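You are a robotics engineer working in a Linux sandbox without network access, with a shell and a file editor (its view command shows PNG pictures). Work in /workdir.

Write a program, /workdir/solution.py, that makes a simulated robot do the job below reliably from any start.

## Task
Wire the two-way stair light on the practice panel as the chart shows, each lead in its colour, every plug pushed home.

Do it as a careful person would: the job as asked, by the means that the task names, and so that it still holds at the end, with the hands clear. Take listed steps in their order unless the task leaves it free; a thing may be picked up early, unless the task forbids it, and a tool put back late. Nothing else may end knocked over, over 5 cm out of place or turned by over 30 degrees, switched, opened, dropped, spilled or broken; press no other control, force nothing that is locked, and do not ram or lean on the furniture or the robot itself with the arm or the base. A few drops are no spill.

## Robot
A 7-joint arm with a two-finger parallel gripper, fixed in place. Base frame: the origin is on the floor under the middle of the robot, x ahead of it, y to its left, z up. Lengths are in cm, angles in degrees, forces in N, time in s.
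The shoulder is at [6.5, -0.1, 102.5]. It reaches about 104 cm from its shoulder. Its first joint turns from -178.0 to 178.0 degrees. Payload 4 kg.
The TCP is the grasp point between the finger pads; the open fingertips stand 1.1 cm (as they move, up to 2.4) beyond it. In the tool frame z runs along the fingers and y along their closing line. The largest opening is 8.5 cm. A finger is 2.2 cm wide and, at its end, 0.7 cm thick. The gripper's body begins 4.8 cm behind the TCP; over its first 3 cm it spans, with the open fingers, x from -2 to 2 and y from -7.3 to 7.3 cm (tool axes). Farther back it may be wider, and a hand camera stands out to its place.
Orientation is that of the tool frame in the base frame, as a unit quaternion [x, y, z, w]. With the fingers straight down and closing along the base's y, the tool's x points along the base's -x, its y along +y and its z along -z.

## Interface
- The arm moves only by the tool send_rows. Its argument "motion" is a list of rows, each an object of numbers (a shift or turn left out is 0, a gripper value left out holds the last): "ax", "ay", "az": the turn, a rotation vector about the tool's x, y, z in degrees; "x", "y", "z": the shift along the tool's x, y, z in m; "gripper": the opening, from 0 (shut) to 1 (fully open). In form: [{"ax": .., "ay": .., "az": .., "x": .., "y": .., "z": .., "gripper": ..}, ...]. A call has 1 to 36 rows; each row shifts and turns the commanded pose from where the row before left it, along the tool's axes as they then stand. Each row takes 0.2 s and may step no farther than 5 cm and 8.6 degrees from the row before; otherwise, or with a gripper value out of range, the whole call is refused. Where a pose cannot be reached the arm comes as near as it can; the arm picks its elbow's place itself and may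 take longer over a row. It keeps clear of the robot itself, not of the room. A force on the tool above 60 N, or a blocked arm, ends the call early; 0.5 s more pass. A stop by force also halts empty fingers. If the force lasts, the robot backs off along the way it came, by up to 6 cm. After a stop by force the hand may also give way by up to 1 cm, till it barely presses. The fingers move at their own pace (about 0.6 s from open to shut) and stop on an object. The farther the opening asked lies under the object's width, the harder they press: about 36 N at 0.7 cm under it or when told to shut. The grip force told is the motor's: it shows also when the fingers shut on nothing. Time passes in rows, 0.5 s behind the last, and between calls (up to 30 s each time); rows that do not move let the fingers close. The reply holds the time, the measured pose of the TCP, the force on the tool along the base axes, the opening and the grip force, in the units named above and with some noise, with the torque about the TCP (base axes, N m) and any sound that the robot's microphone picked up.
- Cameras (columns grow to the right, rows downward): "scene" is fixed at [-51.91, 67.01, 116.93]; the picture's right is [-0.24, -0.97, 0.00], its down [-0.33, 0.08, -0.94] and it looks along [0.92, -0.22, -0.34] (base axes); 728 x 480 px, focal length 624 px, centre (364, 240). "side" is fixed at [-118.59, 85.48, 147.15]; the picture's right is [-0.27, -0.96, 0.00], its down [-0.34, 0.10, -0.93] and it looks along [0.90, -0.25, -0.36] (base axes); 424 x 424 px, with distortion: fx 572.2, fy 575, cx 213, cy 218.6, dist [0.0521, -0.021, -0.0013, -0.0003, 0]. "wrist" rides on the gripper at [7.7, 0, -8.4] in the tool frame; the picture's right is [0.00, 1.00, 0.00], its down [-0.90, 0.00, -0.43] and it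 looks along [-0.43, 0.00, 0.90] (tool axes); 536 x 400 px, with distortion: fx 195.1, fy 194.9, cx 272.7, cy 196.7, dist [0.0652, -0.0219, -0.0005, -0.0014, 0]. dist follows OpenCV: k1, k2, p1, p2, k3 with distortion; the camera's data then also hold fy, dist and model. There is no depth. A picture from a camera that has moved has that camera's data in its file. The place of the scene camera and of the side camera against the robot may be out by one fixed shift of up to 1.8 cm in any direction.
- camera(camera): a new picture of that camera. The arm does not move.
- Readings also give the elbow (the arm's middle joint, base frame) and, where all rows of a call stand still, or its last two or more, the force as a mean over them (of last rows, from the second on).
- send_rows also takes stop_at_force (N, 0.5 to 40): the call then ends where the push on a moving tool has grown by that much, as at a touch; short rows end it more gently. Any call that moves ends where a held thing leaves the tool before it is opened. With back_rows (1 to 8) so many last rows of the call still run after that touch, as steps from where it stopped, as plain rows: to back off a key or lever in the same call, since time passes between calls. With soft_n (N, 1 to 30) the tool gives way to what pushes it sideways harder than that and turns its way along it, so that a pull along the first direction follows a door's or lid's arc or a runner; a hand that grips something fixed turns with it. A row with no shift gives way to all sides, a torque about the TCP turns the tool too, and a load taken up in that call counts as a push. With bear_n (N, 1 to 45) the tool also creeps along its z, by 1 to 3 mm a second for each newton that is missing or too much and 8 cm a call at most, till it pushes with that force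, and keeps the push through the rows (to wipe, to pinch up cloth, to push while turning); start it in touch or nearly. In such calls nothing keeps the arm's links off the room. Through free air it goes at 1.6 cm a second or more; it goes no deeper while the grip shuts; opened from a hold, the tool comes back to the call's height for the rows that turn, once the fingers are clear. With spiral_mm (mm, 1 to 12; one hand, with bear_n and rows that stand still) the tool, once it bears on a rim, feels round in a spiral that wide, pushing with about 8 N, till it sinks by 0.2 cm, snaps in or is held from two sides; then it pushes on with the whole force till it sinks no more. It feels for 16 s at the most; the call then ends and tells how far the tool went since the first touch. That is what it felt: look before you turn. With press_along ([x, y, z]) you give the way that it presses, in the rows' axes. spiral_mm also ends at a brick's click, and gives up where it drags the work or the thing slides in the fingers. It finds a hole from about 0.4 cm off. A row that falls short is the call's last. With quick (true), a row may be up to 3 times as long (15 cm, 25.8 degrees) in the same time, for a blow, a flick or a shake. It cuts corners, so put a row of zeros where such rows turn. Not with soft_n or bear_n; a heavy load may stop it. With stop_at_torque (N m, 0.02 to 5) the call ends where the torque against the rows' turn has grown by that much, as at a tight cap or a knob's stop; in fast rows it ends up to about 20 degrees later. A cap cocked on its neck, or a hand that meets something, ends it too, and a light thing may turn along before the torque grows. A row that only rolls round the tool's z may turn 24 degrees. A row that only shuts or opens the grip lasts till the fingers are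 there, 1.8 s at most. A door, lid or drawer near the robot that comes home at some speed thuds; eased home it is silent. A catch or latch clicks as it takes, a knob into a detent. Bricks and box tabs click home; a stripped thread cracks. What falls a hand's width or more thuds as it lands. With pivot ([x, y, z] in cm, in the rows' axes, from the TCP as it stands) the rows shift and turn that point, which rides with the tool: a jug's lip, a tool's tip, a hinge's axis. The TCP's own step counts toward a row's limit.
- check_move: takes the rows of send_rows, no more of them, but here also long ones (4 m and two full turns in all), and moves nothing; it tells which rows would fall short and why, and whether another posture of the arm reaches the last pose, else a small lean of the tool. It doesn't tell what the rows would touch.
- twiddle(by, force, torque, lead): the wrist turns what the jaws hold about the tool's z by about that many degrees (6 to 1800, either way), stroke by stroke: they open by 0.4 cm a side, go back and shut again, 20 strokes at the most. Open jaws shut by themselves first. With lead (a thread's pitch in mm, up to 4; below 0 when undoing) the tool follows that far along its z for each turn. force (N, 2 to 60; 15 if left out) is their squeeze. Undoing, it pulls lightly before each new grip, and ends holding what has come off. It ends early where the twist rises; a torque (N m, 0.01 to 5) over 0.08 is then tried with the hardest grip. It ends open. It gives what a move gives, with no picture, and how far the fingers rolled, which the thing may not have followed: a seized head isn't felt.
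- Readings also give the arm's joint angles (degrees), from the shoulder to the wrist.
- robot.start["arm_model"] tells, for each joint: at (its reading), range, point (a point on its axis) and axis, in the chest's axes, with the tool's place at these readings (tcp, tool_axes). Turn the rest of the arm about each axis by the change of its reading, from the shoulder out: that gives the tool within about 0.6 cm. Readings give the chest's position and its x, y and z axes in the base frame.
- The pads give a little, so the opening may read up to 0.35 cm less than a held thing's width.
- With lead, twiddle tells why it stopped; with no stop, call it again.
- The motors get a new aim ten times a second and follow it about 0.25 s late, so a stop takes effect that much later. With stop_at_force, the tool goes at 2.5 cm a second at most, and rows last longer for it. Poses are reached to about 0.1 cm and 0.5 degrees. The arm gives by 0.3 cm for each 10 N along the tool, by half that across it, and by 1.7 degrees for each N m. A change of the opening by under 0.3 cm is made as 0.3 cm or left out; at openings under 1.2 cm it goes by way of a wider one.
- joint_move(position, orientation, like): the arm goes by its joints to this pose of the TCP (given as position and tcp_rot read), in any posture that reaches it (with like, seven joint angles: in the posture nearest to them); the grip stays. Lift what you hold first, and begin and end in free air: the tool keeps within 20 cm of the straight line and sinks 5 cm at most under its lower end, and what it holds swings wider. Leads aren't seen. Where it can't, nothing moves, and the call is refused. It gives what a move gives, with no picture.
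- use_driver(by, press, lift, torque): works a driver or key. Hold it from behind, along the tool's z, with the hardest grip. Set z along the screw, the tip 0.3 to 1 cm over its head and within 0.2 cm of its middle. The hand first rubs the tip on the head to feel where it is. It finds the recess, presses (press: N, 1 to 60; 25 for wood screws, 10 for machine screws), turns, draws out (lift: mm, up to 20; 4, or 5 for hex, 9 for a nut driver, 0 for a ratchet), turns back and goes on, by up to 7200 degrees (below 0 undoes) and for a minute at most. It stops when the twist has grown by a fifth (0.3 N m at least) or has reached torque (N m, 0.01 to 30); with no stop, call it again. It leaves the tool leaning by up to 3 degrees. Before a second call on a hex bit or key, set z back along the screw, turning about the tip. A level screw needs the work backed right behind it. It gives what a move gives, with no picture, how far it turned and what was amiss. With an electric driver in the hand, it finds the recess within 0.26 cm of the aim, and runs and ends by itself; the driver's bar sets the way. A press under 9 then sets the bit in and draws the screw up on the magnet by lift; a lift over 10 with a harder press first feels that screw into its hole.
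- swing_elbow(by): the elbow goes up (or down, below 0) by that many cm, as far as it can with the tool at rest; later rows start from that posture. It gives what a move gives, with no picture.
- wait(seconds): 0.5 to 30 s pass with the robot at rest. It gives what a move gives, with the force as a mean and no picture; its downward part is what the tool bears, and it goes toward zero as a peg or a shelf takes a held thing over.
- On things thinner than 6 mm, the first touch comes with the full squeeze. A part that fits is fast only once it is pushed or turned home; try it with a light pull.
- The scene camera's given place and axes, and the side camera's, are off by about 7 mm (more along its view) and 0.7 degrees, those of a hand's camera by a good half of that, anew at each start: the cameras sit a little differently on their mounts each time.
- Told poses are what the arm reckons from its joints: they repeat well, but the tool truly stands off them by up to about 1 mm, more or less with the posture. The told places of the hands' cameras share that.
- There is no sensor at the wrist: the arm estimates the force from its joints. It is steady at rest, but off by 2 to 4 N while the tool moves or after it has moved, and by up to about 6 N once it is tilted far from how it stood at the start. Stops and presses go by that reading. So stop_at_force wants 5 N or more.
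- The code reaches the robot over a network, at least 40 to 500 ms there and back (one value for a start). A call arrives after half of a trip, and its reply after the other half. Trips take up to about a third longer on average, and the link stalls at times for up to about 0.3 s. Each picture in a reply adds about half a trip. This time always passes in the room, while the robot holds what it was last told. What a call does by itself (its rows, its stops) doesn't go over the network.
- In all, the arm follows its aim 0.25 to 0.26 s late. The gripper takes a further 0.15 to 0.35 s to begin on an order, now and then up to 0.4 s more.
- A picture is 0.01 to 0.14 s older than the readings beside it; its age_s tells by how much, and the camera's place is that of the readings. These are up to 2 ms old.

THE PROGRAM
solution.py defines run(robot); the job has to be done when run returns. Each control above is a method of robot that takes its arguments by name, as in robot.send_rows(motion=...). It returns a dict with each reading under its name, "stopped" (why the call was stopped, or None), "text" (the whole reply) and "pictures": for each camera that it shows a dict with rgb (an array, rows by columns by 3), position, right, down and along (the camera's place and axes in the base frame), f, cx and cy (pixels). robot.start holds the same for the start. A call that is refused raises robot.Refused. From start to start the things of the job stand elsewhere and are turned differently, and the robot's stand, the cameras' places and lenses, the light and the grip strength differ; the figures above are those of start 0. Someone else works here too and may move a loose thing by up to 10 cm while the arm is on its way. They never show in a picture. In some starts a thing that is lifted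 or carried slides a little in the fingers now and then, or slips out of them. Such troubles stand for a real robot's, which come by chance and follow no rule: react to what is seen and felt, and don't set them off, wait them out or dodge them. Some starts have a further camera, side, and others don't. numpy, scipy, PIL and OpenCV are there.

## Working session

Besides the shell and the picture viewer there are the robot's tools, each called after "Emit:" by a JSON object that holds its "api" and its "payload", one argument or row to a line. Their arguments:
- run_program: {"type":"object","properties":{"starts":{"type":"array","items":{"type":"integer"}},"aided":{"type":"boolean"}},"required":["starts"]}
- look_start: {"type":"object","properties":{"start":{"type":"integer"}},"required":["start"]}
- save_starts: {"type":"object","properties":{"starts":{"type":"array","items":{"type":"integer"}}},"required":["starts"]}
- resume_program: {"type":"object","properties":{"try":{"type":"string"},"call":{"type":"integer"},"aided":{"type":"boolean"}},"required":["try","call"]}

Start 0 reads:
t: 0.0
position: [9.07, 41.82, 109.22]
tcp_rot: [0.001, 1.0, 0.002, 0.0]
contact_force: [0.0, 0.0, 0.0]
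moment: [0.0, 0.0, 0.0]
grip_width: 8.51
grip_force: 0.1
joint angles: [83.9, 14.6, -2.3, 81.0, 0.6, 84.3, 93.7]
elbow: [7.69, 10.5, 143.19]
chest position: [0.0, -0.01, 102.47]
chest axes: [[1.0, -0.0002, 0.0], [0.0002, 1.0, 0.0], [0.0, 0.0, 1.0]]
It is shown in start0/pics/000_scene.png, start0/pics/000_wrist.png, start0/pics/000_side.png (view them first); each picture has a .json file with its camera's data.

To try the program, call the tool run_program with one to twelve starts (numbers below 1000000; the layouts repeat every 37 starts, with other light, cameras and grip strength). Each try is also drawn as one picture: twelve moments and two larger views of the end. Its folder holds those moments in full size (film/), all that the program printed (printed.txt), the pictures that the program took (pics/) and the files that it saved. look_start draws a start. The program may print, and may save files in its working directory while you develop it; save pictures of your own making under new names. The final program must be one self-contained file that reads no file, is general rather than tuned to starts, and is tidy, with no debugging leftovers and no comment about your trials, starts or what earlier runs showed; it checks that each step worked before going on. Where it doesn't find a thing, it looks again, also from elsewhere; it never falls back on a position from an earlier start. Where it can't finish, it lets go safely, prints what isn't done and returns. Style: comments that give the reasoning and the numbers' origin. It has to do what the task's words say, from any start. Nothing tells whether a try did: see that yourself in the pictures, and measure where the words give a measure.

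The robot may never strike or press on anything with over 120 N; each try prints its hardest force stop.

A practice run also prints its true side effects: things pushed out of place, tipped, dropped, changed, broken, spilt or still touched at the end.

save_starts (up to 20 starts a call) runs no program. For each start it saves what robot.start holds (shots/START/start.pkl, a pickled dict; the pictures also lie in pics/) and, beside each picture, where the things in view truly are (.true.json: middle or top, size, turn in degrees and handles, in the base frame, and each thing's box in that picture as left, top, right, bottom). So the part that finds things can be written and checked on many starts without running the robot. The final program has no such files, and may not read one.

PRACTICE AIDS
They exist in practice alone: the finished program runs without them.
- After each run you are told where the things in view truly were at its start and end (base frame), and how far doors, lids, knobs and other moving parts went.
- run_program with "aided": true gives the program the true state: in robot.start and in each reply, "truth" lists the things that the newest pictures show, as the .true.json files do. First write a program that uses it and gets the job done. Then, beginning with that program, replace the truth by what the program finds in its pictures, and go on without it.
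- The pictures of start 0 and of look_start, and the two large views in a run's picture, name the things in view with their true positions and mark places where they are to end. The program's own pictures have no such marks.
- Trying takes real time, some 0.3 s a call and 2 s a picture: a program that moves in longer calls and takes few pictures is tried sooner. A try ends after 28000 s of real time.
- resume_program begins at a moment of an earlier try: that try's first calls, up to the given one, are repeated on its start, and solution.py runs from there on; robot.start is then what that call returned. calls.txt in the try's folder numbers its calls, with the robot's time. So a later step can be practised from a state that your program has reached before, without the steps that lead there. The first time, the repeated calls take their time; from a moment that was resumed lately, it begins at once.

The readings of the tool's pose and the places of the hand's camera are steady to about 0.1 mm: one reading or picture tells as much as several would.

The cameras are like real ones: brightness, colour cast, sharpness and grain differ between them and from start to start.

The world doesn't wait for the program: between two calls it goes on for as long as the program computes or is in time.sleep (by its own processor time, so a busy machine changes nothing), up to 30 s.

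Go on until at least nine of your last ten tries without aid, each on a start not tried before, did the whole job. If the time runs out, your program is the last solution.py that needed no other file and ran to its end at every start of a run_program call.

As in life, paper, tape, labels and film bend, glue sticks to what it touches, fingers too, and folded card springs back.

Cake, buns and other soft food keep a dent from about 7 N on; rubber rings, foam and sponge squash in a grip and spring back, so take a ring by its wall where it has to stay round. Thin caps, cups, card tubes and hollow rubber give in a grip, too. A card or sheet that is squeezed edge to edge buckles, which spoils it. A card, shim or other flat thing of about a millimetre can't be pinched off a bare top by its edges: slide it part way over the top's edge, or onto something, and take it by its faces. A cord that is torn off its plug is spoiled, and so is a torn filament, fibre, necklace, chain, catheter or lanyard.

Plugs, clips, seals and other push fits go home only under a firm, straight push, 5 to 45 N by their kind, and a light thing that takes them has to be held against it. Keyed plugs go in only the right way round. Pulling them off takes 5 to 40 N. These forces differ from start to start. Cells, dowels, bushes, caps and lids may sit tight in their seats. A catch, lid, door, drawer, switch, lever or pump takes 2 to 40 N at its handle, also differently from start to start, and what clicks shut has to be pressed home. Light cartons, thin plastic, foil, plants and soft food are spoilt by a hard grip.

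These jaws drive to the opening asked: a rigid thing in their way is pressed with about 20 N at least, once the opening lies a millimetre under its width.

```bash
cd /workdir; ls -laR . | head -50; cat start0/pics/*.json; nproc; free -g; python3 -c "import cv2, scipy, numpy; print(cv2.__version__, scipy.__version__, numpy.__version__)"
```

```text
.:
total 16
drwxr-xr-x  4 agent agent 4096 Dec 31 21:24 .
drwxr-xr-x 22 root  root  4096 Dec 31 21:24 ..
drwxr-xr-x  2 agent agent 4096 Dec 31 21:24 pics
drwxr-xr-x  3 agent agent 4096 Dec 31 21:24 start0

./pics:
total 8
drwxr-xr-x 2 agent agent 4096 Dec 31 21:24 .
drwxr-xr-x 4 agent agent 4096 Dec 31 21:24 ..

./start0:
total 12
drwxr-xr-x 3 agent agent 4096 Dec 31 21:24 .
drwxr-xr-x 4 agent agent 4096 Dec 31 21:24 ..
drwxr-xr-x 2 agent agent 4096 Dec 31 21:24 pics

./start0/pics:
total 1072
drwxr-xr-x 2 agent agent   4096 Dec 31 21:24 .
drwxr-xr-x 3 agent agent   4096 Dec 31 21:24 ..
-rw-r--r-- 1 agent agent    196 Jan  1  1970 000_scene.json
-rw-r--r-- 1 agent agent 479763 Jan  1  1970 000_scene.png
-rw-r--r-- 1 agent agent    278 Jan  1  1970 000_side.json
-rw-r--r-- 1 agent agent 256882 Jan  1  1970 000_side.png
-rw-r--r-- 1 agent agent    269 Jan  1  1970 000_wrist.json
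-rw-r--r-- 1 agent agent 332204 Jan  1  1970 000_wrist.png
{"position": [-51.91, 67.01, 116.93], "right": [-0.2364, -0.9717, 0.0], "down": [-0.327, 0.0795, -0.9417], "along": [0.915, -0.2226, -0.3365], "f": 623.5, "cx": 364.0, "cy": 240.0, "age_s": 0.025}{"position": [-118.59, 85.48, 147.15], "right": [-0.2702, -0.9628, 0.0], "down": [-0.3426, 0.0962, -0.9345], "along": [0.8998, -0.2525, -0.3558], "f": 572.2, "cx": 213.0, "cy": 218.6, "fy": 575.0, "dist": [0.0521, -0.021, -0.0013, -0.0003, 0], "model": "radial", "age_s": 0.036}{"position": [1.39, 41.79, 117.67], "right": [0.0007, 1.0, 0.002], "down": [0.902, -0.0015, 0.4317], "along": [0.4317, 0.0015, -0.902], "f": 195.1, "cx": 272.7, "cy": 196.7, "fy": 194.9, "dist": [0.0652, -0.0219, -0.0005, -0.0014, 0], "model": "radial", "age_s": 0.052}2
               total        used        free      shared  buff/cache   available
Mem:               3           0           3           0           0           3
Swap:              0           0           0
4.12.0 1.16.1 2.3.5
```

View /workdir/start0/pics/000_scene.png

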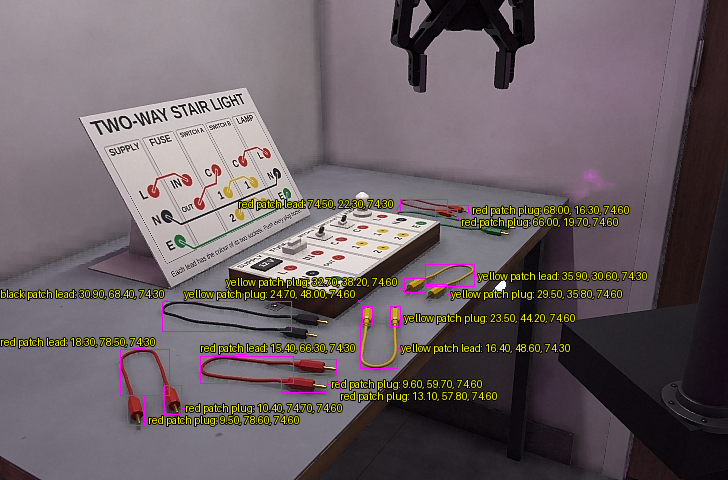

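View /workdir/start0/pics/000_wrist.png

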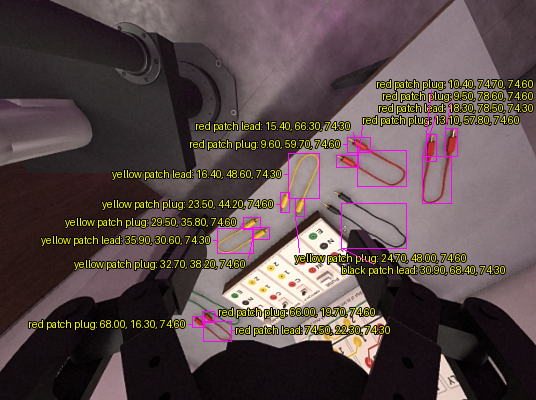

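View /workdir/start0/pics/000_side.png

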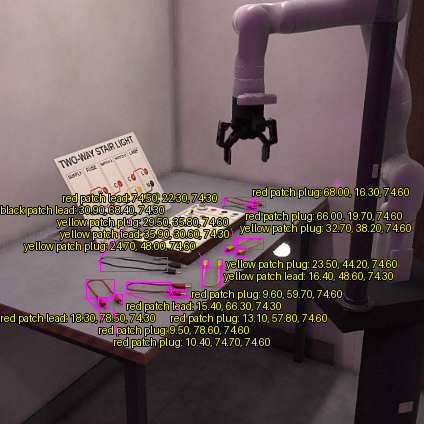

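Emit:
{"api": "save_starts", "payload": {
  "starts": [0,1,2,3,4,5,6,7,8,9,10,11,12,13,14,15,16,17,18,19]
}}

```text
shots/0: start.pkl, pics/000_scene.true.json, pics/000_wrist.true.json, pics/000_side.true.json
shots/1: start.pkl, pics/000_scene.true.json, pics/000_wrist.true.json, pics/000_side.true.json
shots/2: start.pkl, pics/000_scene.true.json, pics/000_wrist.true.json, pics/000_side.true.json
shots/3: start.pkl, pics/000_scene.true.json, pics/000_wrist.true.json, pics/000_side.true.json
shots/4: start.pkl, pics/000_scene.true.json, pics/000_wrist.true.json, pics/000_side.true.json
shots/5: start.pkl, pics/000_scene.true.json, pics/000_wrist.true.json, pics/000_side.true.json
shots/6: start.pkl, pics/000_scene.true.json, pics/000_wrist.true.json, pics/000_side.true.json
shots/7: start.pkl, pics/000_scene.true.json, pics/000_wrist.true.json, pics/000_side.true.json
shots/8: start.pkl, pics/000_scene.true.json, pics/000_wrist.true.json, pics/000_side.true.json
shots/9: start.pkl, pics/000_scene.true.json, pics/000_wrist.true.json, pics/000_side.true.json
shots/10: start.pkl, pics/000_scene.true.json, pics/000_wrist.true.json, pics/000_side.true.json
shots/11: start.pkl, pics/000_scene.true.json, pics/000_wrist.true.json, pics/000_side.true.json
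shots/12: start.pkl, pics/000_scene.true.json, pics/000_wrist.true.json, pics/000_side.true.json
shots/13: start.pkl, pics/000_scene.true.json, pics/000_wrist.true.json, pics/000_side.true.json
shots/14: start.pkl, pics/000_scene.true.json, pics/000_wrist.true.json, pics/000_side.true.json
shots/15: start.pkl, pics/000_scene.true.json, pics/000_wrist.true.json, pics/000_side.true.json
shots/16: start.pkl, pics/000_scene.true.json, pics/000_wrist.true.json, pics/000_side.true.json
shots/17: start.pkl, pics/000_scene.true.json, pics/000_wrist.true.json, pics/000_side.true.json
shots/18: start.pkl, pics/000_scene.true.json, pics/000_wrist.true.json, pics/000_side.true.json
shots/19: start.pkl, pics/000_scene.true.json, pics/000_wrist.true.json, pics/000_side.true.json
```

```bash
cd /workdir; ls shots/0 shots/0/pics; cat shots/0/pics/000_scene.true.json; echo; python3 -c "
import pickle
d=pickle.load(open('shots/0/start.pkl','rb'))
for k,v in d.items():
    if k=='pictures':
        for c,p in v.items(): print(c,{a:(b.shape if hasattr(b,'shape') else b) for a,b in p.items()})
    else: print(k,repr(v))
"
```

```text
shots/0:
pics
start.pkl

shots/0/pics:
000_scene.json
000_scene.png
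000_scene.true.json
000_side.json
000_side.png
000_side.true.json
000_wrist.json
000_wrist.png
000_wrist.true.json
{"time_s": 0.0, "things": [{"name": "red patch lead", "centre": [15.4, 66.3, 74.3], "corners": [[16.4, 71.4, 74.2], [10.8, 62.0, 74.6], [14.3, 60.1, 74.6], [19.0, 69.9, 74.2]], "top_z": 74.7, "box": [200, 356, 293, 383]}, {"name": "red patch plug", "centre": [9.6, 59.7, 74.6], "size": [1.3, 1.3, 5.6], "yaw": -28.0, "tilt": 90, "foot_top_z": [74.0, 75.3], "box": [281, 377, 327, 392]}, {"name": "red patch plug", "centre": [13.1, 57.8, 74.6], "size": [1.3, 1.3, 5.6], "yaw": -28.0, "tilt": 90, "foot_top_z": [74.0, 75.3], "box": [293, 359, 336, 373]}, {"name": "red patch lead", "centre": [18.3, 78.5, 74.3], "corners": [[12.0, 79.1, 74.6], [12.9, 75.2, 74.6], [23.3, 78.1, 74.2], [22.8, 81.0, 74.2]], "top_z": 74.7, "box": [120, 349, 169, 395]}, {"name": "red patch plug", "centre": [9.5, 78.6, 74.6], "size": [1.3, 1.3, 5.6], "yaw": -78.0, "tilt": 90, "foot_top_z": [74.0, 75.3], "box": [127, 395, 144, 425]}, {"name": "red patch plug", "centre": [10.4, 74.7, 74.6], "size": [1.3, 1.3, 5.6], "yaw": -78.0, "tilt": 90, "foot_top_z": [74.0, 75.3], "box": [164, 385, 181, 414]}, {"name": "red patch lead", "centre": [74.5, 22.3, 74.3], "corners": [[68.3, 21.0, 74.6], [70.3, 17.6, 74.6], [79.3, 23.5, 74.2], [78.0, 26.1, 74.2]], "top_z": 74.7, "box": [400, 199, 447, 211]}, {"name": "red patch plug", "centre": [66.0, 19.7, 74.6], "size": [1.3, 1.3, 5.6], "yaw": -60.0, "tilt": 90, "foot_top_z": [74.0, 75.3], "box": [435, 209, 457, 217]}, {"name": "red patch plug", "centre": [68.0, 16.3, 74.6], "size": [1.3, 1.3, 5.6], "yaw": -60.0, "tilt": 90, "foot_top_z": [74.0, 75.3], "box": [447, 205, 468, 213]}, {"name": "yellow patch lead", "centre": [16.4, 48.6, 74.3], "corners": [[12.9, 51.5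, 74.2], [12.0, 48.8, 74.2], [21.0, 45.0, 74.6], [22.2, 48.8, 74.6]], "top_z": 74.7, "box": [360, 323, 397, 368]}, {"name": "yellow patch plug", "centre": [23.5, 44.2, 74.6], "size": [1.3, 1.3, 5.6], "yaw": 72.0, "tilt": 90, "foot_top_z": [74.0, 75.3], "box": [390, 306, 400, 326]}, {"name": "yellow patch plug", "centre": [24.7, 48.0, 74.6], "size": [1.3, 1.3, 5.6], "yaw": 72.0, "tilt": 90, "foot_top_z": [74.0, 75.3], "box": [362, 306, 372, 325]}, {"name": "yellow patch lead", "centre": [35.9, 30.6, 74.3], "corners": [[31.0, 33.8, 74.6], [37.1, 26.2, 74.2], [39.4, 27.9, 74.2], [34.2, 36.2, 74.6]], "top_z": 74.7, "box": [425, 264, 474, 286]}, {"name": "yellow patch plug", "centre": [32.7, 38.2, 74.6], "size": [1.3, 1.3, 5.6], "yaw": -143.0, "tilt": 90, "foot_top_z": [74.0, 75.3], "box": [404, 278, 425, 292]}, {"name": "yellow patch plug", "centre": [29.5, 35.8, 74.6], "size": [1.3, 1.3, 5.6], "yaw": -143.0, "tilt": 90, "foot_top_z": [74.0, 75.3], "box": [425, 284, 447, 299]}, {"name": "black patch lead", "centre": [30.9, 68.4, 74.3], "corners": [[34.5, 76.7, 74.2], [23.4, 60.7, 74.6], [26.8, 58.5, 74.6], [37.2, 75.1, 74.2]], "top_z": 74.7, "box": [162, 301, 291, 331]}]}
stopped None
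text 't: 0.0\nposition: [9.07, 41.82, 109.22]\ntcp_rot: [0.001, 1.0, 0.002, 0.0]\ncontact_force: [0.0, 0.0, 0.0]\nmoment: [0.0, 0.0, 0.0]\ngrip_width: 8.51\ngrip_force: 0.1\njoint angles: [83.9, 14.6, -2.3, 81.0, 0.6, 84.3, 93.7]\nelbow: [7.69, 10.5, 143.19]\nchest position: [0.0, -0.01, 102.47]\nchest axes: [[1.0, -0.0002, 0.0], [0.0002, 1.0, 0.0], [0.0, 0.0, 1.0]]'
t 0.0
position [9.07, 41.82, 109.22]
tcp_rot [0.001, 1.0, 0.002, 0.0]
contact_force [0.0, 0.0, 0.0]
moment [0.0, 0.0, 0.0]
grip_width 8.51
grip_force 0.1
joint angles [83.9, 14.6, -2.3, 81.0, 0.6, 84.3, 93.7]
elbow [7.69, 10.5, 143.19]
chest position [0.0, -0.01, 102.47]
chest axes [[1.0, -0.0002, 0.0], [0.0002, 1.0, 0.0], [0.0, 0.0, 1.0]]
scene {'position': (3,), 'right': (3,), 'down': (3,), 'along': (3,), 'f': 623.5, 'cx': 364.0, 'cy': 240.0, 'age_s': 0.025, 'rgb': (480, 728, 3)}
wrist {'position': (3,), 'right': (3,), 'down': (3,), 'along': (3,), 'f': 195.1, 'cx': 272.7, 'cy': 196.7, 'fy': 194.9, 'dist': (5,), 'model': 'radial', 'age_s': 0.052, 'rgb': (400, 536, 3)}
side {'position': (3,), 'right': (3,), 'down': (3,), 'along': (3,), 'f': 572.2, 'cx': 213.0, 'cy': 218.6, 'fy': 575.0, 'dist': (5,), 'model': 'radial', 'age_s': 0.036, 'rgb': (424, 424, 3)}
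arm_model {'at': [83.94, 14.59, -2.3, 81.0, 0.62, 84.25, 93.71], 'range': [[-175.0, 175.0], [-126.0, 126.0], [-175.0, 175.0], [2.0, 145.0], [-175.0, 175.0], [-117.0, 117.0], [-175.0, 175.0]], 'point': [[6.0, 0.0, -12.84], [6.53, -0.06, 0.0], [7.73, 5.15, 20.36], [7.65, 10.46, 40.73], [8.38, 31.2, 38.71], [9.06, 41.72, 37.67], [9.05, 41.77, 20.93]], 'axis': [[0.0, 0.0, 1.0], [-0.9944, 0.1055, 0.0], [-0.0266, -0.2505, -0.9677], [-0.9977, 0.0669, 0.0101], [-0.0656, -0.9931, 0.0972], [-0.9978, 0.0658, -0.0006], [-0.0008, -0.0029, 1.0]], 'slides': [False, False, False, False, False, False, False], 'tcp': [9.07, 41.81, 6.73], 'tool_axes': [[-1.0, 0.0012, -0.0008], [0.0012, 1.0, 0.0029], [0.0008, 0.0029, -1.0]]}
```

Emit:
{"api": "save_starts", "payload": {
  "starts": [20,21,22,23,24,25,26]
}}

```text
shots/20: start.pkl, pics/000_scene.true.json, pics/000_wrist.true.json, pics/000_side.true.json
shots/21: start.pkl, pics/000_scene.true.json, pics/000_wrist.true.json, pics/000_side.true.json
shots/22: start.pkl, pics/000_scene.true.json, pics/000_wrist.true.json, pics/000_side.true.json
shots/23: start.pkl, pics/000_scene.true.json, pics/000_wrist.true.json, pics/000_side.true.json
shots/24: start.pkl, pics/000_scene.true.json, pics/000_wrist.true.json, pics/000_side.true.json
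shots/25: start.pkl, pics/000_scene.true.json, pics/000_wrist.true.json, pics/000_side.true.json
shots/26: start.pkl, pics/000_scene.true.json, pics/000_wrist.true.json, pics/000_side.true.json
```

```bash
cd /workdir; mkdir -p v; cat > mont.py <<'E'
import pickle,cv2,numpy as np,sys
def load(i): return pickle.load(open(f'shots/{i}/start.pkl','rb'))
for g in range(0,27,9):
    ims=[load(i)['pictures']['scene']['rgb'] for i in range(g,g+9)]
    print([im.shape for im in ims])
    ims=[cv2.resize(im,(728,480)) for im in ims]
    M=np.vstack([np.hstack(ims[r*3:r*3+3]) for r in range(3)])
    cv2.imwrite(f'v/scene{g}.png',M[...,::-1])
for i in range(27):
    d=load(i); print(i,d['position'],d['tcp_rot'],d['joint angles'],d['chest position'],d['pictures']['wrist']['f'],d['pictures']['wrist']['rgb'].shape, d['pictures']['scene']['position'],d['pictures']['scene']['f'])
E
python3 mont.py
```

```text
[(480, 728, 3), (480, 728, 3), (480, 728, 3), (480, 728, 3), (480, 728, 3), (480, 728, 3), (480, 728, 3), (480, 728, 3), (480, 728, 3)]
[(480, 728, 3), (480, 728, 3), (480, 728, 3), (480, 728, 3), (480, 728, 3), (480, 728, 3), (480, 728, 3), (480, 728, 3), (480, 728, 3)]
[(480, 728, 3), (480, 728, 3), (480, 728, 3), (480, 728, 3), (480, 728, 3), (480, 728, 3), (480, 728, 3), (480, 728, 3), (480, 728, 3)]
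0 [9.07, 41.82, 109.22] [0.001, 1.0, 0.002, 0.0] [83.9, 14.6, -2.3, 81.0, 0.6, 84.3, 93.7] [0.0, -0.01, 102.47] 195.1 (400, 536, 3) [-51.91  67.01 116.93] 623.5
1 [14.41, 43.65, 101.69] [0.0, 1.0, 0.001, 0.002] [75.8, 20.1, -4.6, 87.3, 1.8, 72.5, 99.4] [0.01, -0.01, 102.49] 195.1 (400, 536, 3) [ 27.03 102.62 157.51] 619.9
2 [44.86, 0.45, 108.85] [0.0, 1.0, 0.0, 0.0] [-50.2, 36.1, -91.5, 85.4, 36.2, 94.6, 141.7] [-0.0, -0.01, 102.47] 195.1 (400, 536, 3) [ 36.06  12.86 184.9 ] 659.4
3 [45.58, 6.06, 108.91] [0.0, 1.0, 0.0, 0.0] [-33.9, 22.0, -62.4, 83.3, 19.4, 86.3, 152.0] [-0.02, -0.0, 102.48] 195.1 (400, 536, 3) [-22.82  39.07 161.21] 533.8
4 [46.0, 1.38, 108.62] [0.001, 1.0, 0.001, 0.001] [-46.8, 37.8, -91.1, 83.7, 38.0, 95.5, 139.8] [-0.01, 0.0, 102.48] 195.1 (400, 536, 3) [ 28.01 -53.76 123.49] 659.4
5 [0.39, 37.63, 110.6] [0.0, 1.0, 0.0, 0.0] [97.4, 9.2, -1.2, 85.3, 0.2, 85.5, 81.5] [0.0, -0.01, 102.47] 195.1 (400, 536, 3) [-49.71  47.88 123.42] 632.7
6 [46.25, -6.13, 107.68] [0.0, 1.0, 0.0, 0.0] [14.2, 13.8, 30.2, 86.3, -7.0, 81.7, -163.7] [0.0, -0.01, 102.48] 195.1 (400, 536, 3) [ 29.99 103.23 176.  ] 659.4
7 [43.32, 15.45, 102.33] [0.001, 1.0, 0.0, 0.0] [-5.7, 18.4, -37.7, 92.9, 11.7, 72.6, 145.8] [0.01, 0.0, 102.49] 195.1 (400, 536, 3) [-36.89  86.15 143.73] 554.7
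8 [18.71, 42.05, 103.27] [0.0, 1.0, 0.0, 0.001] [72.8, 18.8, -0.4, 86.1, 0.3, 75.1, 106.7] [0.01, 0.0, 102.47] 195.1 (400, 536, 3) [ 11.35  65.78 165.25] 529.0
9 [45.84, 3.9, 110.36] [0.001, 1.0, 0.001, 0.0] [-42.8, 34.6, -87.9, 80.8, 34.8, 96.3, 139.7] [-0.0, -0.01, 102.48] 195.1 (400, 536, 3) [-33.89  55.36 150.  ] 527.5
10 [9.22, 45.03, 103.23] [0.0, 1.0, 0.001, 0.002] [86.5, 20.3, 1.0, 84.0, -0.2, 75.6, 94.4] [0.01, 0.0, 102.47] 195.1 (400, 536, 3) [-30.49  74.72 121.84] 552.4
11 [45.84, 21.72, 106.29] [0.0, 1.0, 0.0, 0.0] [9.8, 22.4, -28.4, 78.2, 10.6, 81.9, 142.1] [-0.01, -0.01, 102.47] 195.1 (400, 536, 3) [-67.53  47.77 177.3 ] 659.4
12 [47.62, 8.73, 106.82] [0.0, 1.0, -0.001, 0.001] [-26.9, 26.2, -60.7, 82.3, 22.9, 84.6, 146.6] [-0.01, 0.01, 102.45] 195.1 (400, 536, 3) [-30.37  47.86 155.76] 510.4
13 [33.03, 31.09, 111.86] [0.0, 1.0, 0.0, 0.0] [49.4, 13.4, 0.8, 77.7, -0.2, 88.9, 131.4] [0.0, -0.01, 102.48] 195.1 (400, 536, 3) [ 35.91 -20.13 168.87] 659.4
14 [23.63, 39.44, 103.64] [0.0, 1.0, 0.0, 0.0] [65.7, 17.7, 0.1, 87.0, -0.1, 75.3, 114.3] [-0.0, 0.0, 102.46] 195.1 (400, 536, 3) [-45.41  31.54 112.31] 636.1
15 [30.97, 34.01, 103.2] [0.0, 1.0, 0.0, 0.0] [52.4, 16.6, -1.5, 89.5, 0.5, 74.0, 126.0] [-0.01, -0.01, 102.47] 195.1 (400, 536, 3) [-59.43  55.74 115.96] 653.3
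16 [15.54, 34.27, 111.17] [0.0, 1.0, 0.0, 0.0] [73.9, 5.8, -0.4, 88.3, 0.0, 85.9, 105.7] [0.0, -0.01, 102.47] 195.1 (400, 536, 3) [-44.54  36.   113.71] 596.3
17 [46.28, -3.57, 103.15] [0.001, 1.0, 0.001, 0.0] [122.5, -46.1, 81.9, 94.3, 45.6, 92.8, 138.7] [-0.01, -0.01, 102.47] 195.1 (400, 536, 3) [-41.71  46.4  114.37] 600.6
18 [19.5, 41.64, 107.65] [0.0, 1.0, 0.0, 0.0] [72.3, 17.4, 0.6, 80.0, -0.2, 82.6, 108.3] [-0.01, -0.0, 102.49] 195.1 (400, 536, 3) [-43.97  40.88 120.03] 607.2
19 [42.82, 16.74, 107.52] [0.0, 1.0, 0.0, 0.0] [0.5, 15.5, -31.8, 85.5, 8.2, 81.3, 147.5] [-0.01, -0.0, 102.49] 195.1 (400, 536, 3) [-37.31  54.25 113.2 ] 640.7
20 [24.62, 38.85, 106.02] [0.0, 1.0, 0.0, 0.0] [62.8, 16.9, -2.0, 83.7, 0.6, 79.4, 115.2] [0.0, 0.0, 102.48] 195.1 (400, 536, 3) [ 53.01 -42.55 151.9 ] 622.7
21 [21.47, 30.87, 111.89] [0.0, 1.0, -0.001, 0.0] [62.6, 4.3, -0.7, 88.6, 0.1, 87.1, 116.8] [0.0, 0.0, 102.5] 195.1 (400, 536, 3) [-37.44  66.81 118.69] 629.4
22 [44.88, 9.99, 108.37] [0.0, 1.0, 0.0, 0.001] [-30.4, 24.6, -67.9, 84.1, 22.8, 86.4, 143.0] [0.01, -0.01, 102.49] 195.1 (400, 536, 3) [-51.78  48.13 111.32] 643.9
23 [43.47, 19.79, 104.69] [0.0, 1.0, 0.0, 0.0] [1.6, 20.2, -37.1, 86.0, 12.3, 77.9, 140.4] [-0.01, -0.0, 102.48] 195.1 (400, 536, 3) [-46.74  77.76 110.51] 590.5
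24 [15.3, 43.46, 105.88] [0.0, 1.0, 0.001, 0.001] [74.3, 18.8, -4.9, 81.4, 1.7, 79.7, 100.7] [-0.02, 0.0, 102.47] 195.1 (400, 536, 3) [-33.66  63.33 127.18] 658.1
25 [47.01, 27.25, 107.26] [0.0, 1.0, 0.0, 0.0] [26.1, 25.9, -12.5, 68.8, 5.5, 85.9, 142.2] [0.0, -0.01, 102.48] 195.1 (400, 536, 3) [-11.11  56.06 163.03] 515.5
26 [49.88, -1.3, 104.55] [0.001, 1.0, 0.0, 0.001] [-44.7, 48.1, -93.3, 82.9, 48.5, 97.1, 137.7] [0.01, -0.01, 102.48] 195.1 (400, 536, 3) [-51.99  57.01 128.02] 608.8
```

View /workdir/v/scene0.png

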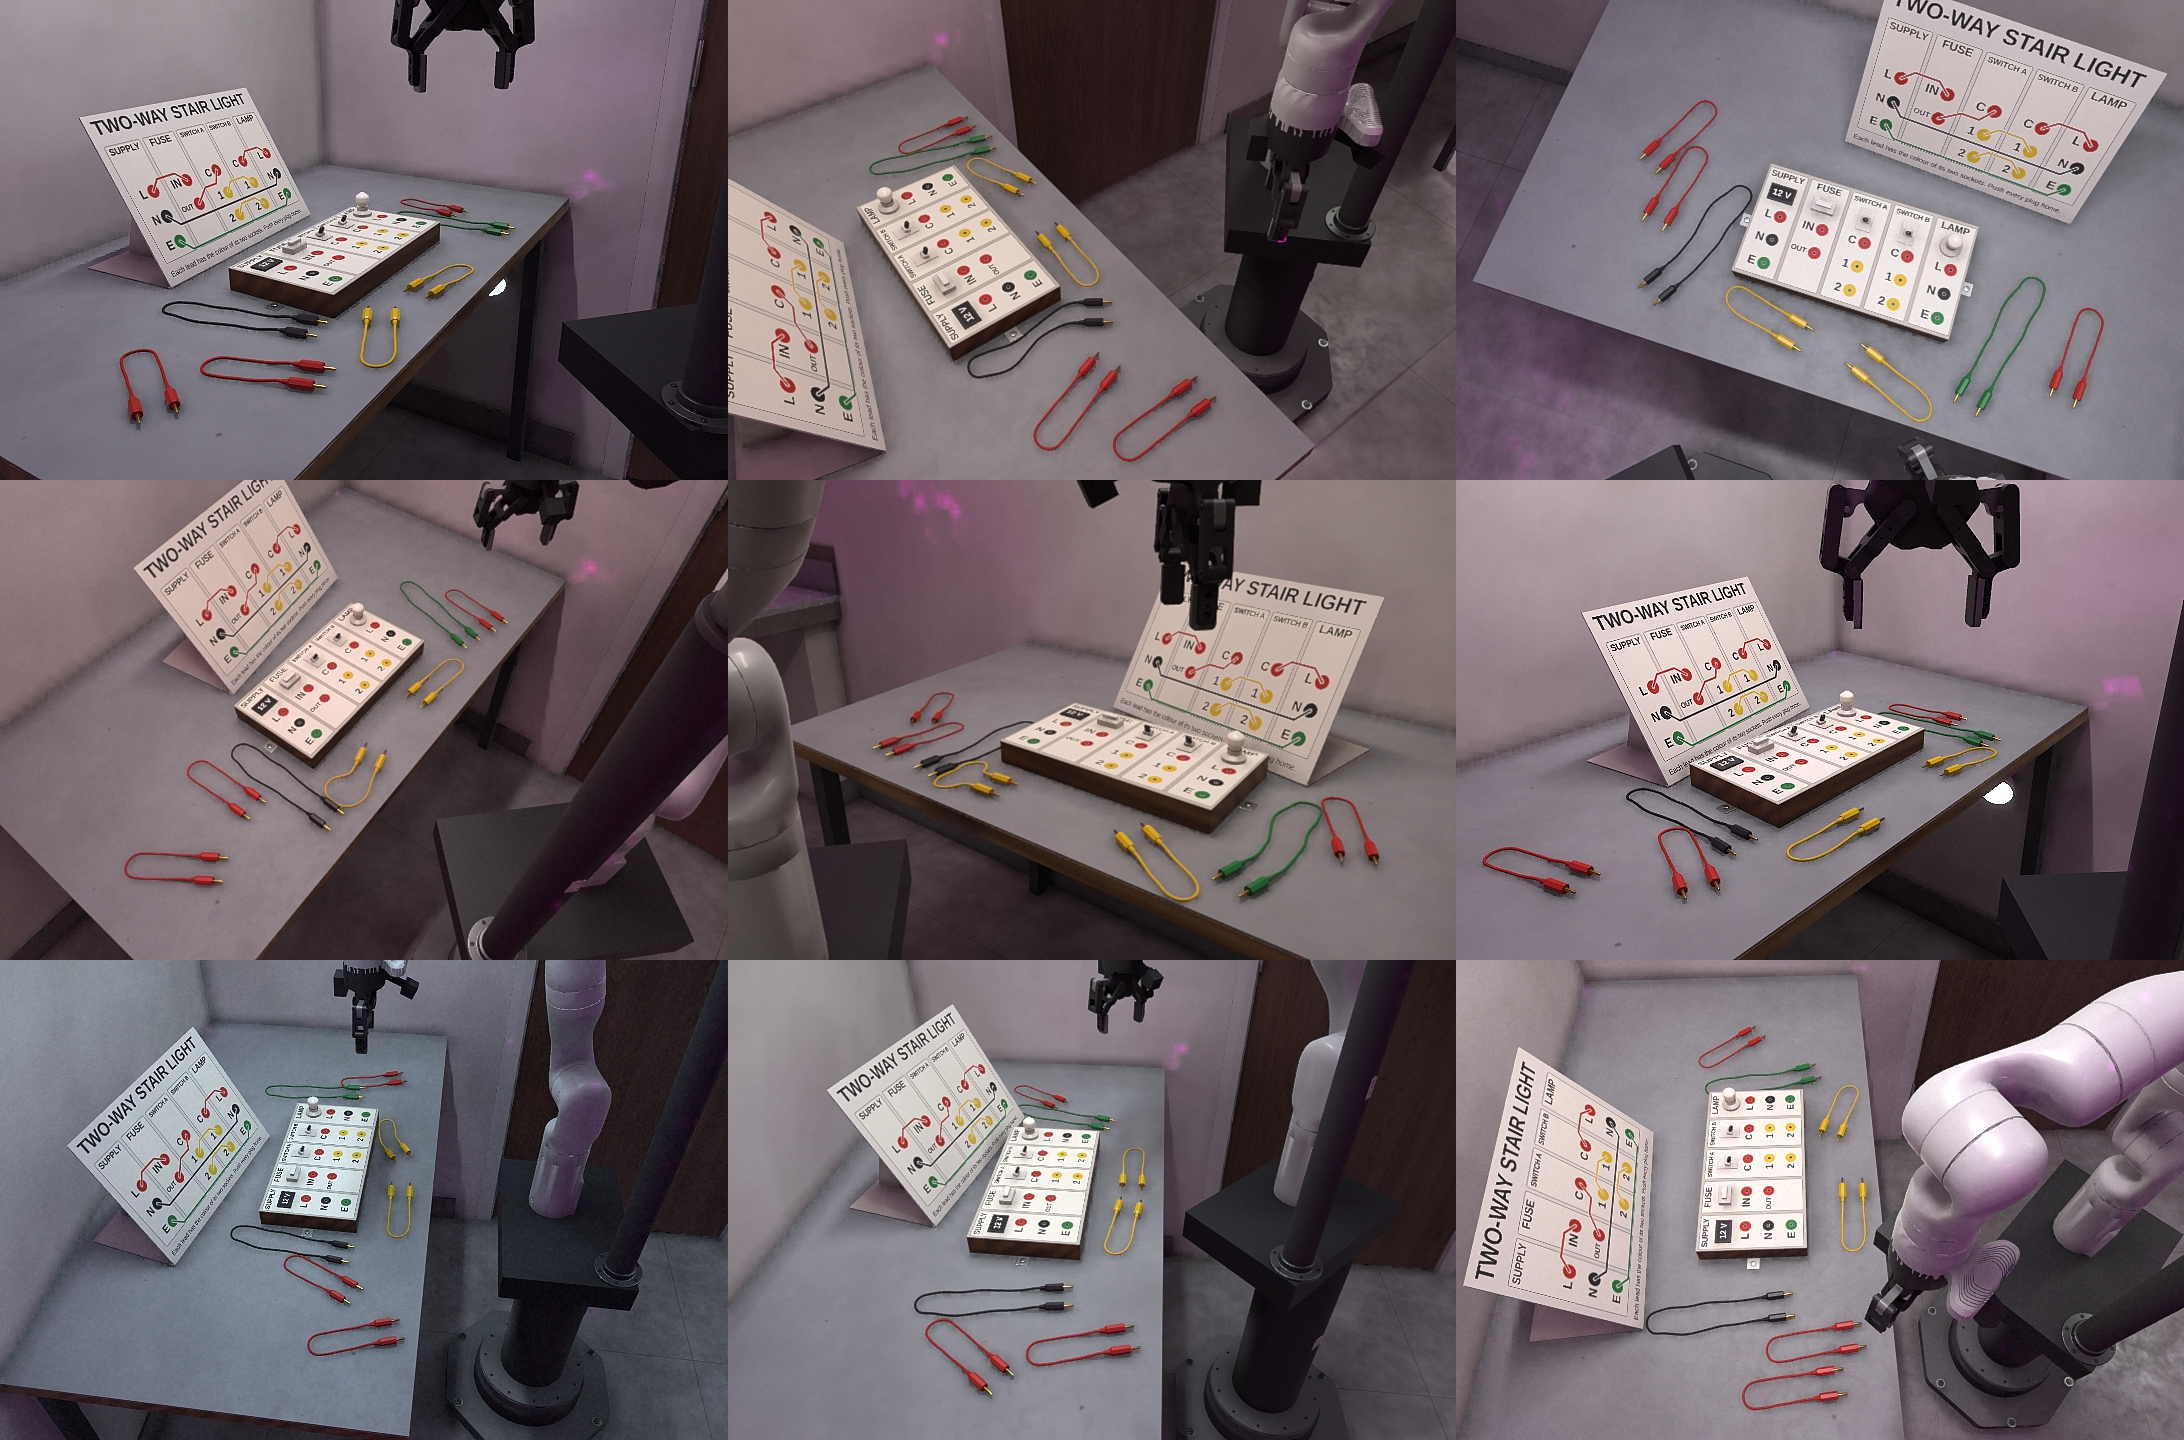

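View /workdir/v/scene9.png

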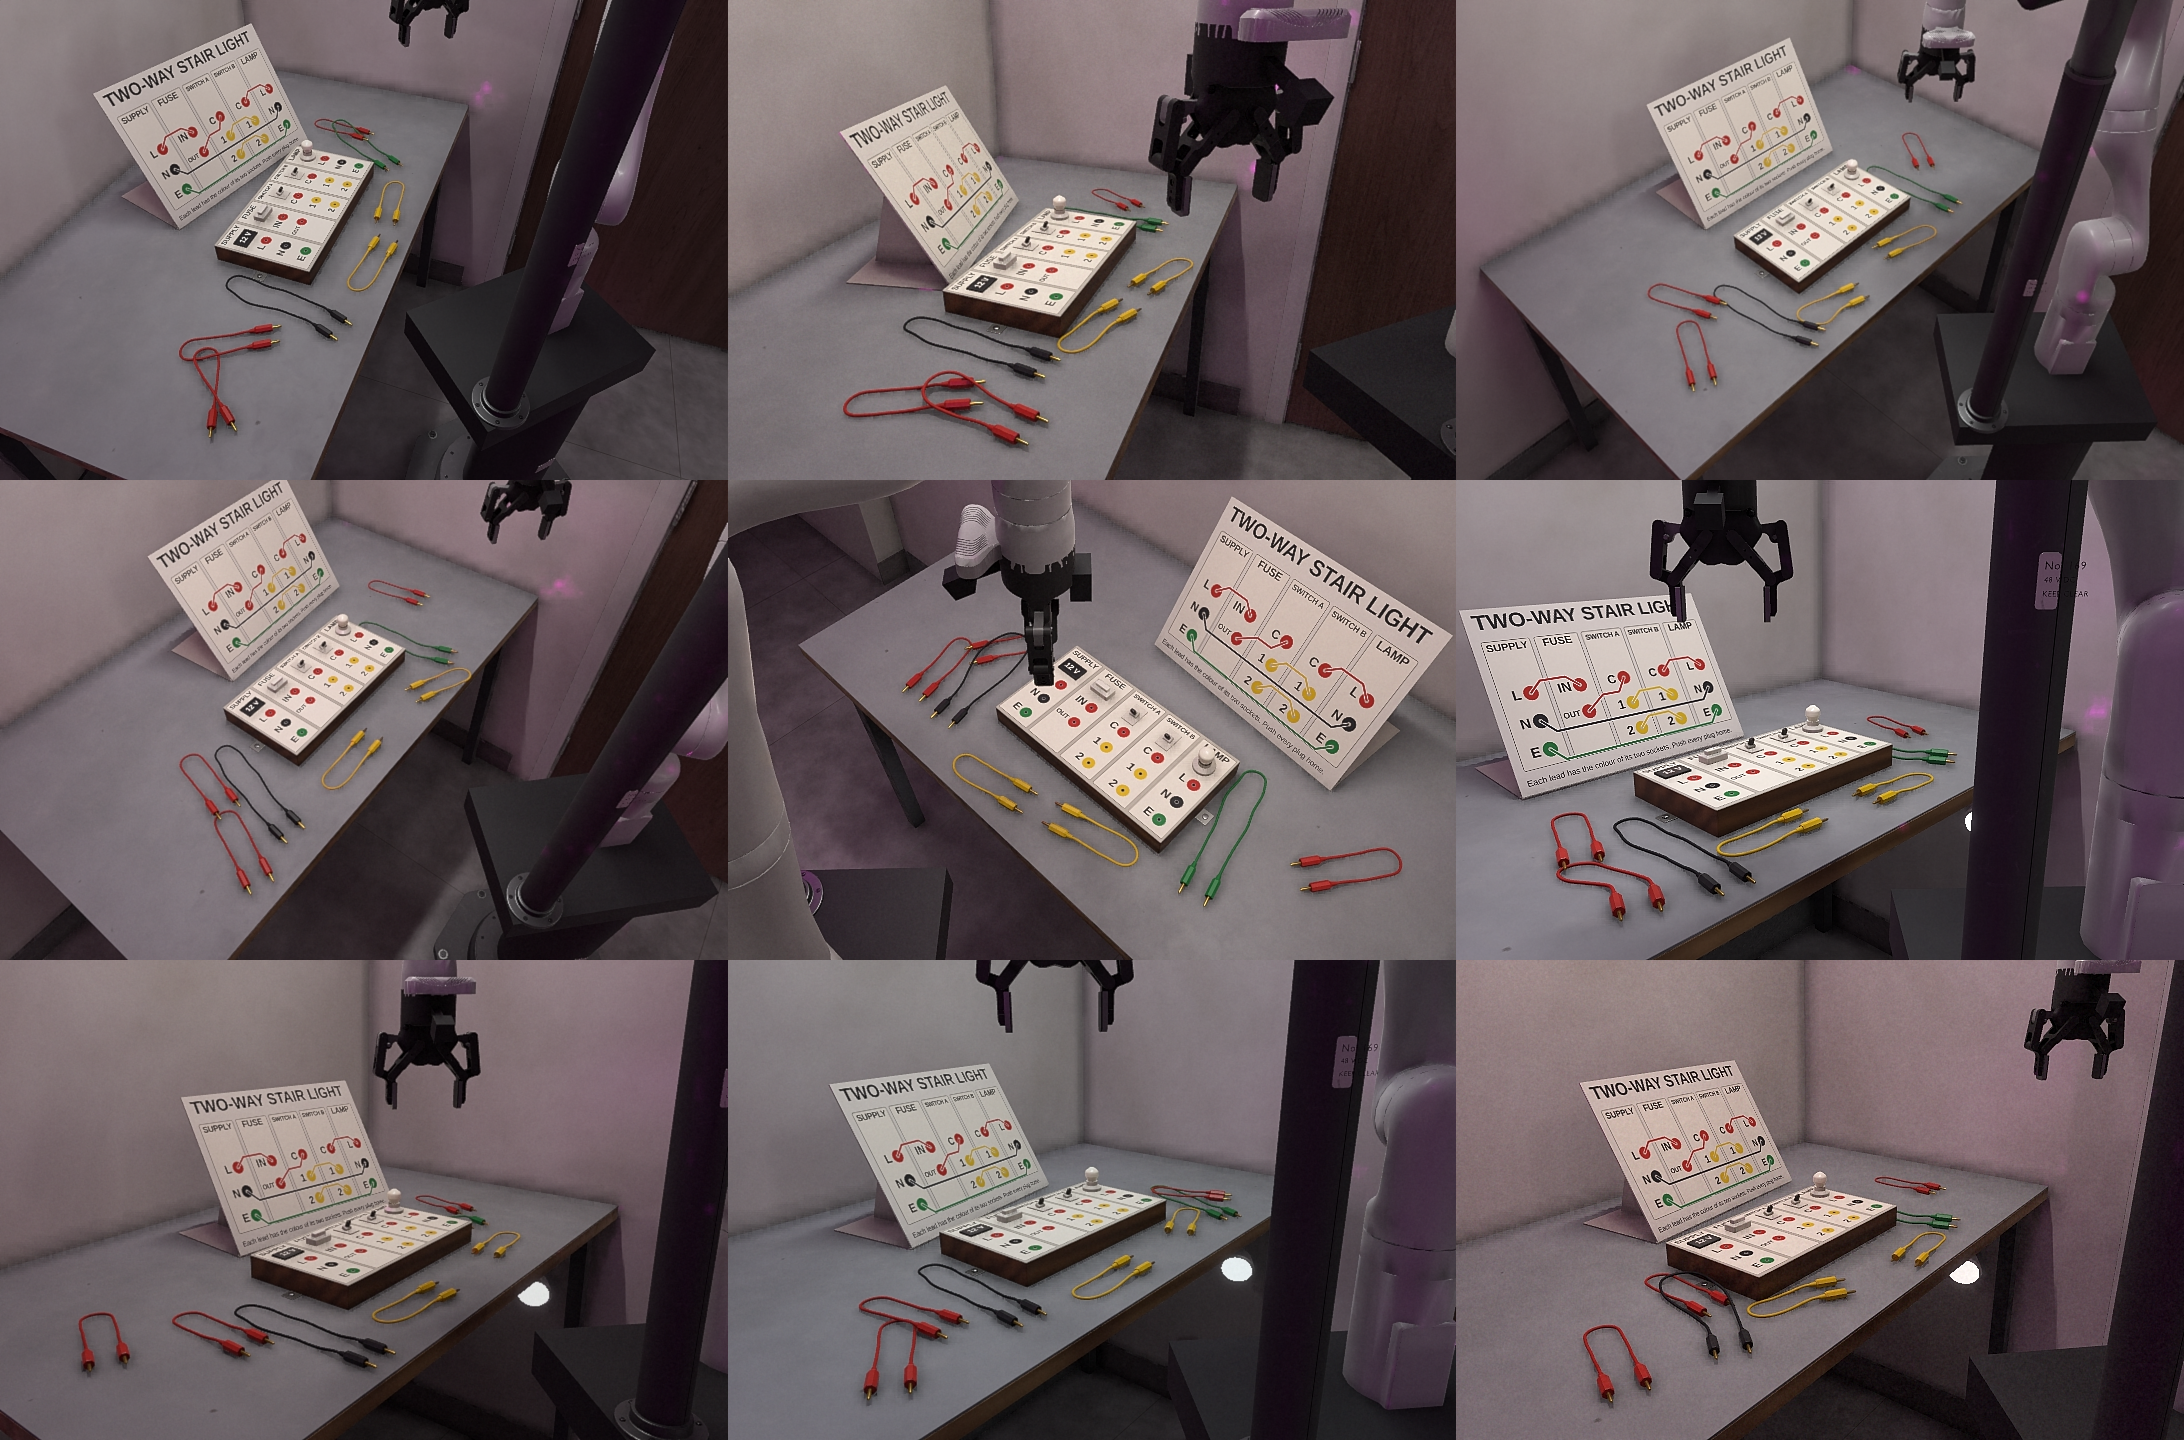

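```bash
cd /workdir; python3 - <<'E'
import pickle,cv2,numpy as np,json
d=pickle.load(open('shots/2/start.pkl','rb'))
im=d['pictures']['scene']['rgb'][0:440,170:728]
cv2.imwrite('v/a.png',cv2.resize(im,None,fx=3,fy=3,interpolation=cv2.INTER_CUBIC)[...,::-1])
names=set()
for i in range(27):
  for c in ['scene','wrist','side']:
    for t in json.load(open(f'shots/{i}/pics/000_{c}.true.json'))['things']:
        names.add(t['name'])
print(names)
for t in json.load(open(f'shots/2/pics/000_scene.true.json'))['things']: print(t)
E
```

```text
{'black patch lead', 'red patch plug', 'yellow patch lead', 'yellow patch plug', 'red patch lead'}
{'name': 'red patch lead', 'centre': [36.8, 62.8, 74.3], 'corners': [[30.8, 60.9, 74.6], [33.1, 57.7, 74.6], [41.5, 64.4, 74.2], [40.0, 66.9, 74.2]], 'top_z': 74.7, 'box': [202, 146, 252, 205]}
{'name': 'red patch plug', 'centre': [28.6, 59.4, 74.6], 'size': [1.3, 1.3, 5.6], 'yaw': -55.0, 'tilt': 90, 'foot_top_z': [74.0, 75.3], 'box': [185, 194, 204, 222]}
{'name': 'red patch plug', 'centre': [30.9, 56.2, 74.6], 'size': [1.3, 1.3, 5.6], 'yaw': -55.0, 'tilt': 90, 'foot_top_z': [74.0, 75.3], 'box': [205, 204, 224, 232]}
{'name': 'red patch lead', 'centre': [41.6, 71.0, 74.3], 'corners': [[35.3, 70.6, 74.6], [36.8, 66.9, 74.6], [46.6, 71.4, 74.2], [45.7, 74.2, 74.2]], 'top_z': 74.7, 'box': [205, 100, 261, 153]}
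{'name': 'red patch plug', 'centre': [32.9, 69.6, 74.6], 'size': [1.3, 1.3, 5.6], 'yaw': -68.0, 'tilt': 90, 'foot_top_z': [74.0, 75.3], 'box': [183, 138, 206, 161]}
{'name': 'red patch plug', 'centre': [34.4, 65.9, 74.6], 'size': [1.3, 1.3, 5.6], 'yaw': -68.0, 'tilt': 90, 'foot_top_z': [74.0, 75.3], 'box': [198, 151, 222, 175]}
{'name': 'red patch lead', 'centre': [83.4, 5.9, 74.3], 'corners': [[77.5, 3.9, 74.6], [79.9, 0.7, 74.6], [88.1, 7.7, 74.2], [86.5, 10.1, 74.2]], 'top_z': 74.7, 'box': [605, 308, 648, 377]}
{'name': 'red patch plug', 'centre': [75.4, 2.3, 74.6], 'size': [1.3, 1.3, 5.6], 'yaw': -53.0, 'tilt': 90, 'foot_top_z': [74.0, 75.3], 'box': [593, 365, 607, 398]}
{'name': 'red patch plug', 'centre': [77.8, -0.8, 74.6], 'size': [1.3, 1.3, 5.6], 'yaw': -53.0, 'tilt': 90, 'foot_top_z': [74.0, 75.3], 'box': [616, 376, 631, 409]}
{'name': 'yellow patch lead', 'centre': [36.9, 35.6, 74.3], 'corners': [[33.6, 38.6, 74.2], [38.1, 29.9, 74.6], [41.5, 32.0, 74.6], [36.0, 40.1, 74.2]], 'top_z': 74.7, 'box': [270, 286, 330, 335]}
{'name': 'yellow patch plug', 'centre': [39.5, 27.7, 74.6], 'size': [1.3, 1.3, 5.6], 'yaw': 32.0, 'tilt': 90, 'foot_top_z': [74.0, 75.3], 'box': [316, 333, 346, 352]}
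{'name': 'yellow patch plug', 'centre': [42.8, 29.8, 74.6], 'size': [1.3, 1.3, 5.6], 'yaw': 32.0, 'tilt': 90, 'foot_top_z': [74.0, 75.3], 'box': [329, 312, 358, 331]}
{'name': 'yellow patch lead', 'centre': [52.7, 11.5, 74.3], 'corners': [[48.6, 15.7, 74.6], [52.9, 7.0, 74.2], [55.5, 8.1, 74.2], [52.3, 17.4, 74.6]], 'top_z': 74.7, 'box': [416, 364, 476, 422]}
{'name': 'yellow patch plug', 'centre': [51.2, 19.7, 74.6], 'size': [1.3, 1.3, 5.6], 'yaw': -156.0, 'tilt': 90, 'foot_top_z': [74.0, 75.3], 'box': [403, 343, 432, 366]}
{'name': 'yellow patch plug', 'centre': [47.6, 18.1, 74.6], 'size': [1.3, 1.3, 5.6], 'yaw': -156.0, 'tilt': 90, 'foot_top_z': [74.0, 75.3], 'box': [388, 362, 417, 385]}
{'name': 'black patch lead', 'centre': [36.4, 51.1, 74.3], 'corners': [[26.5, 48.6, 74.6], [27.5, 44.7, 74.6], [45.4, 53.9, 74.2], [44.1, 56.4, 74.2]], 'top_z': 74.7, 'box': [208, 185, 297, 284]}
```

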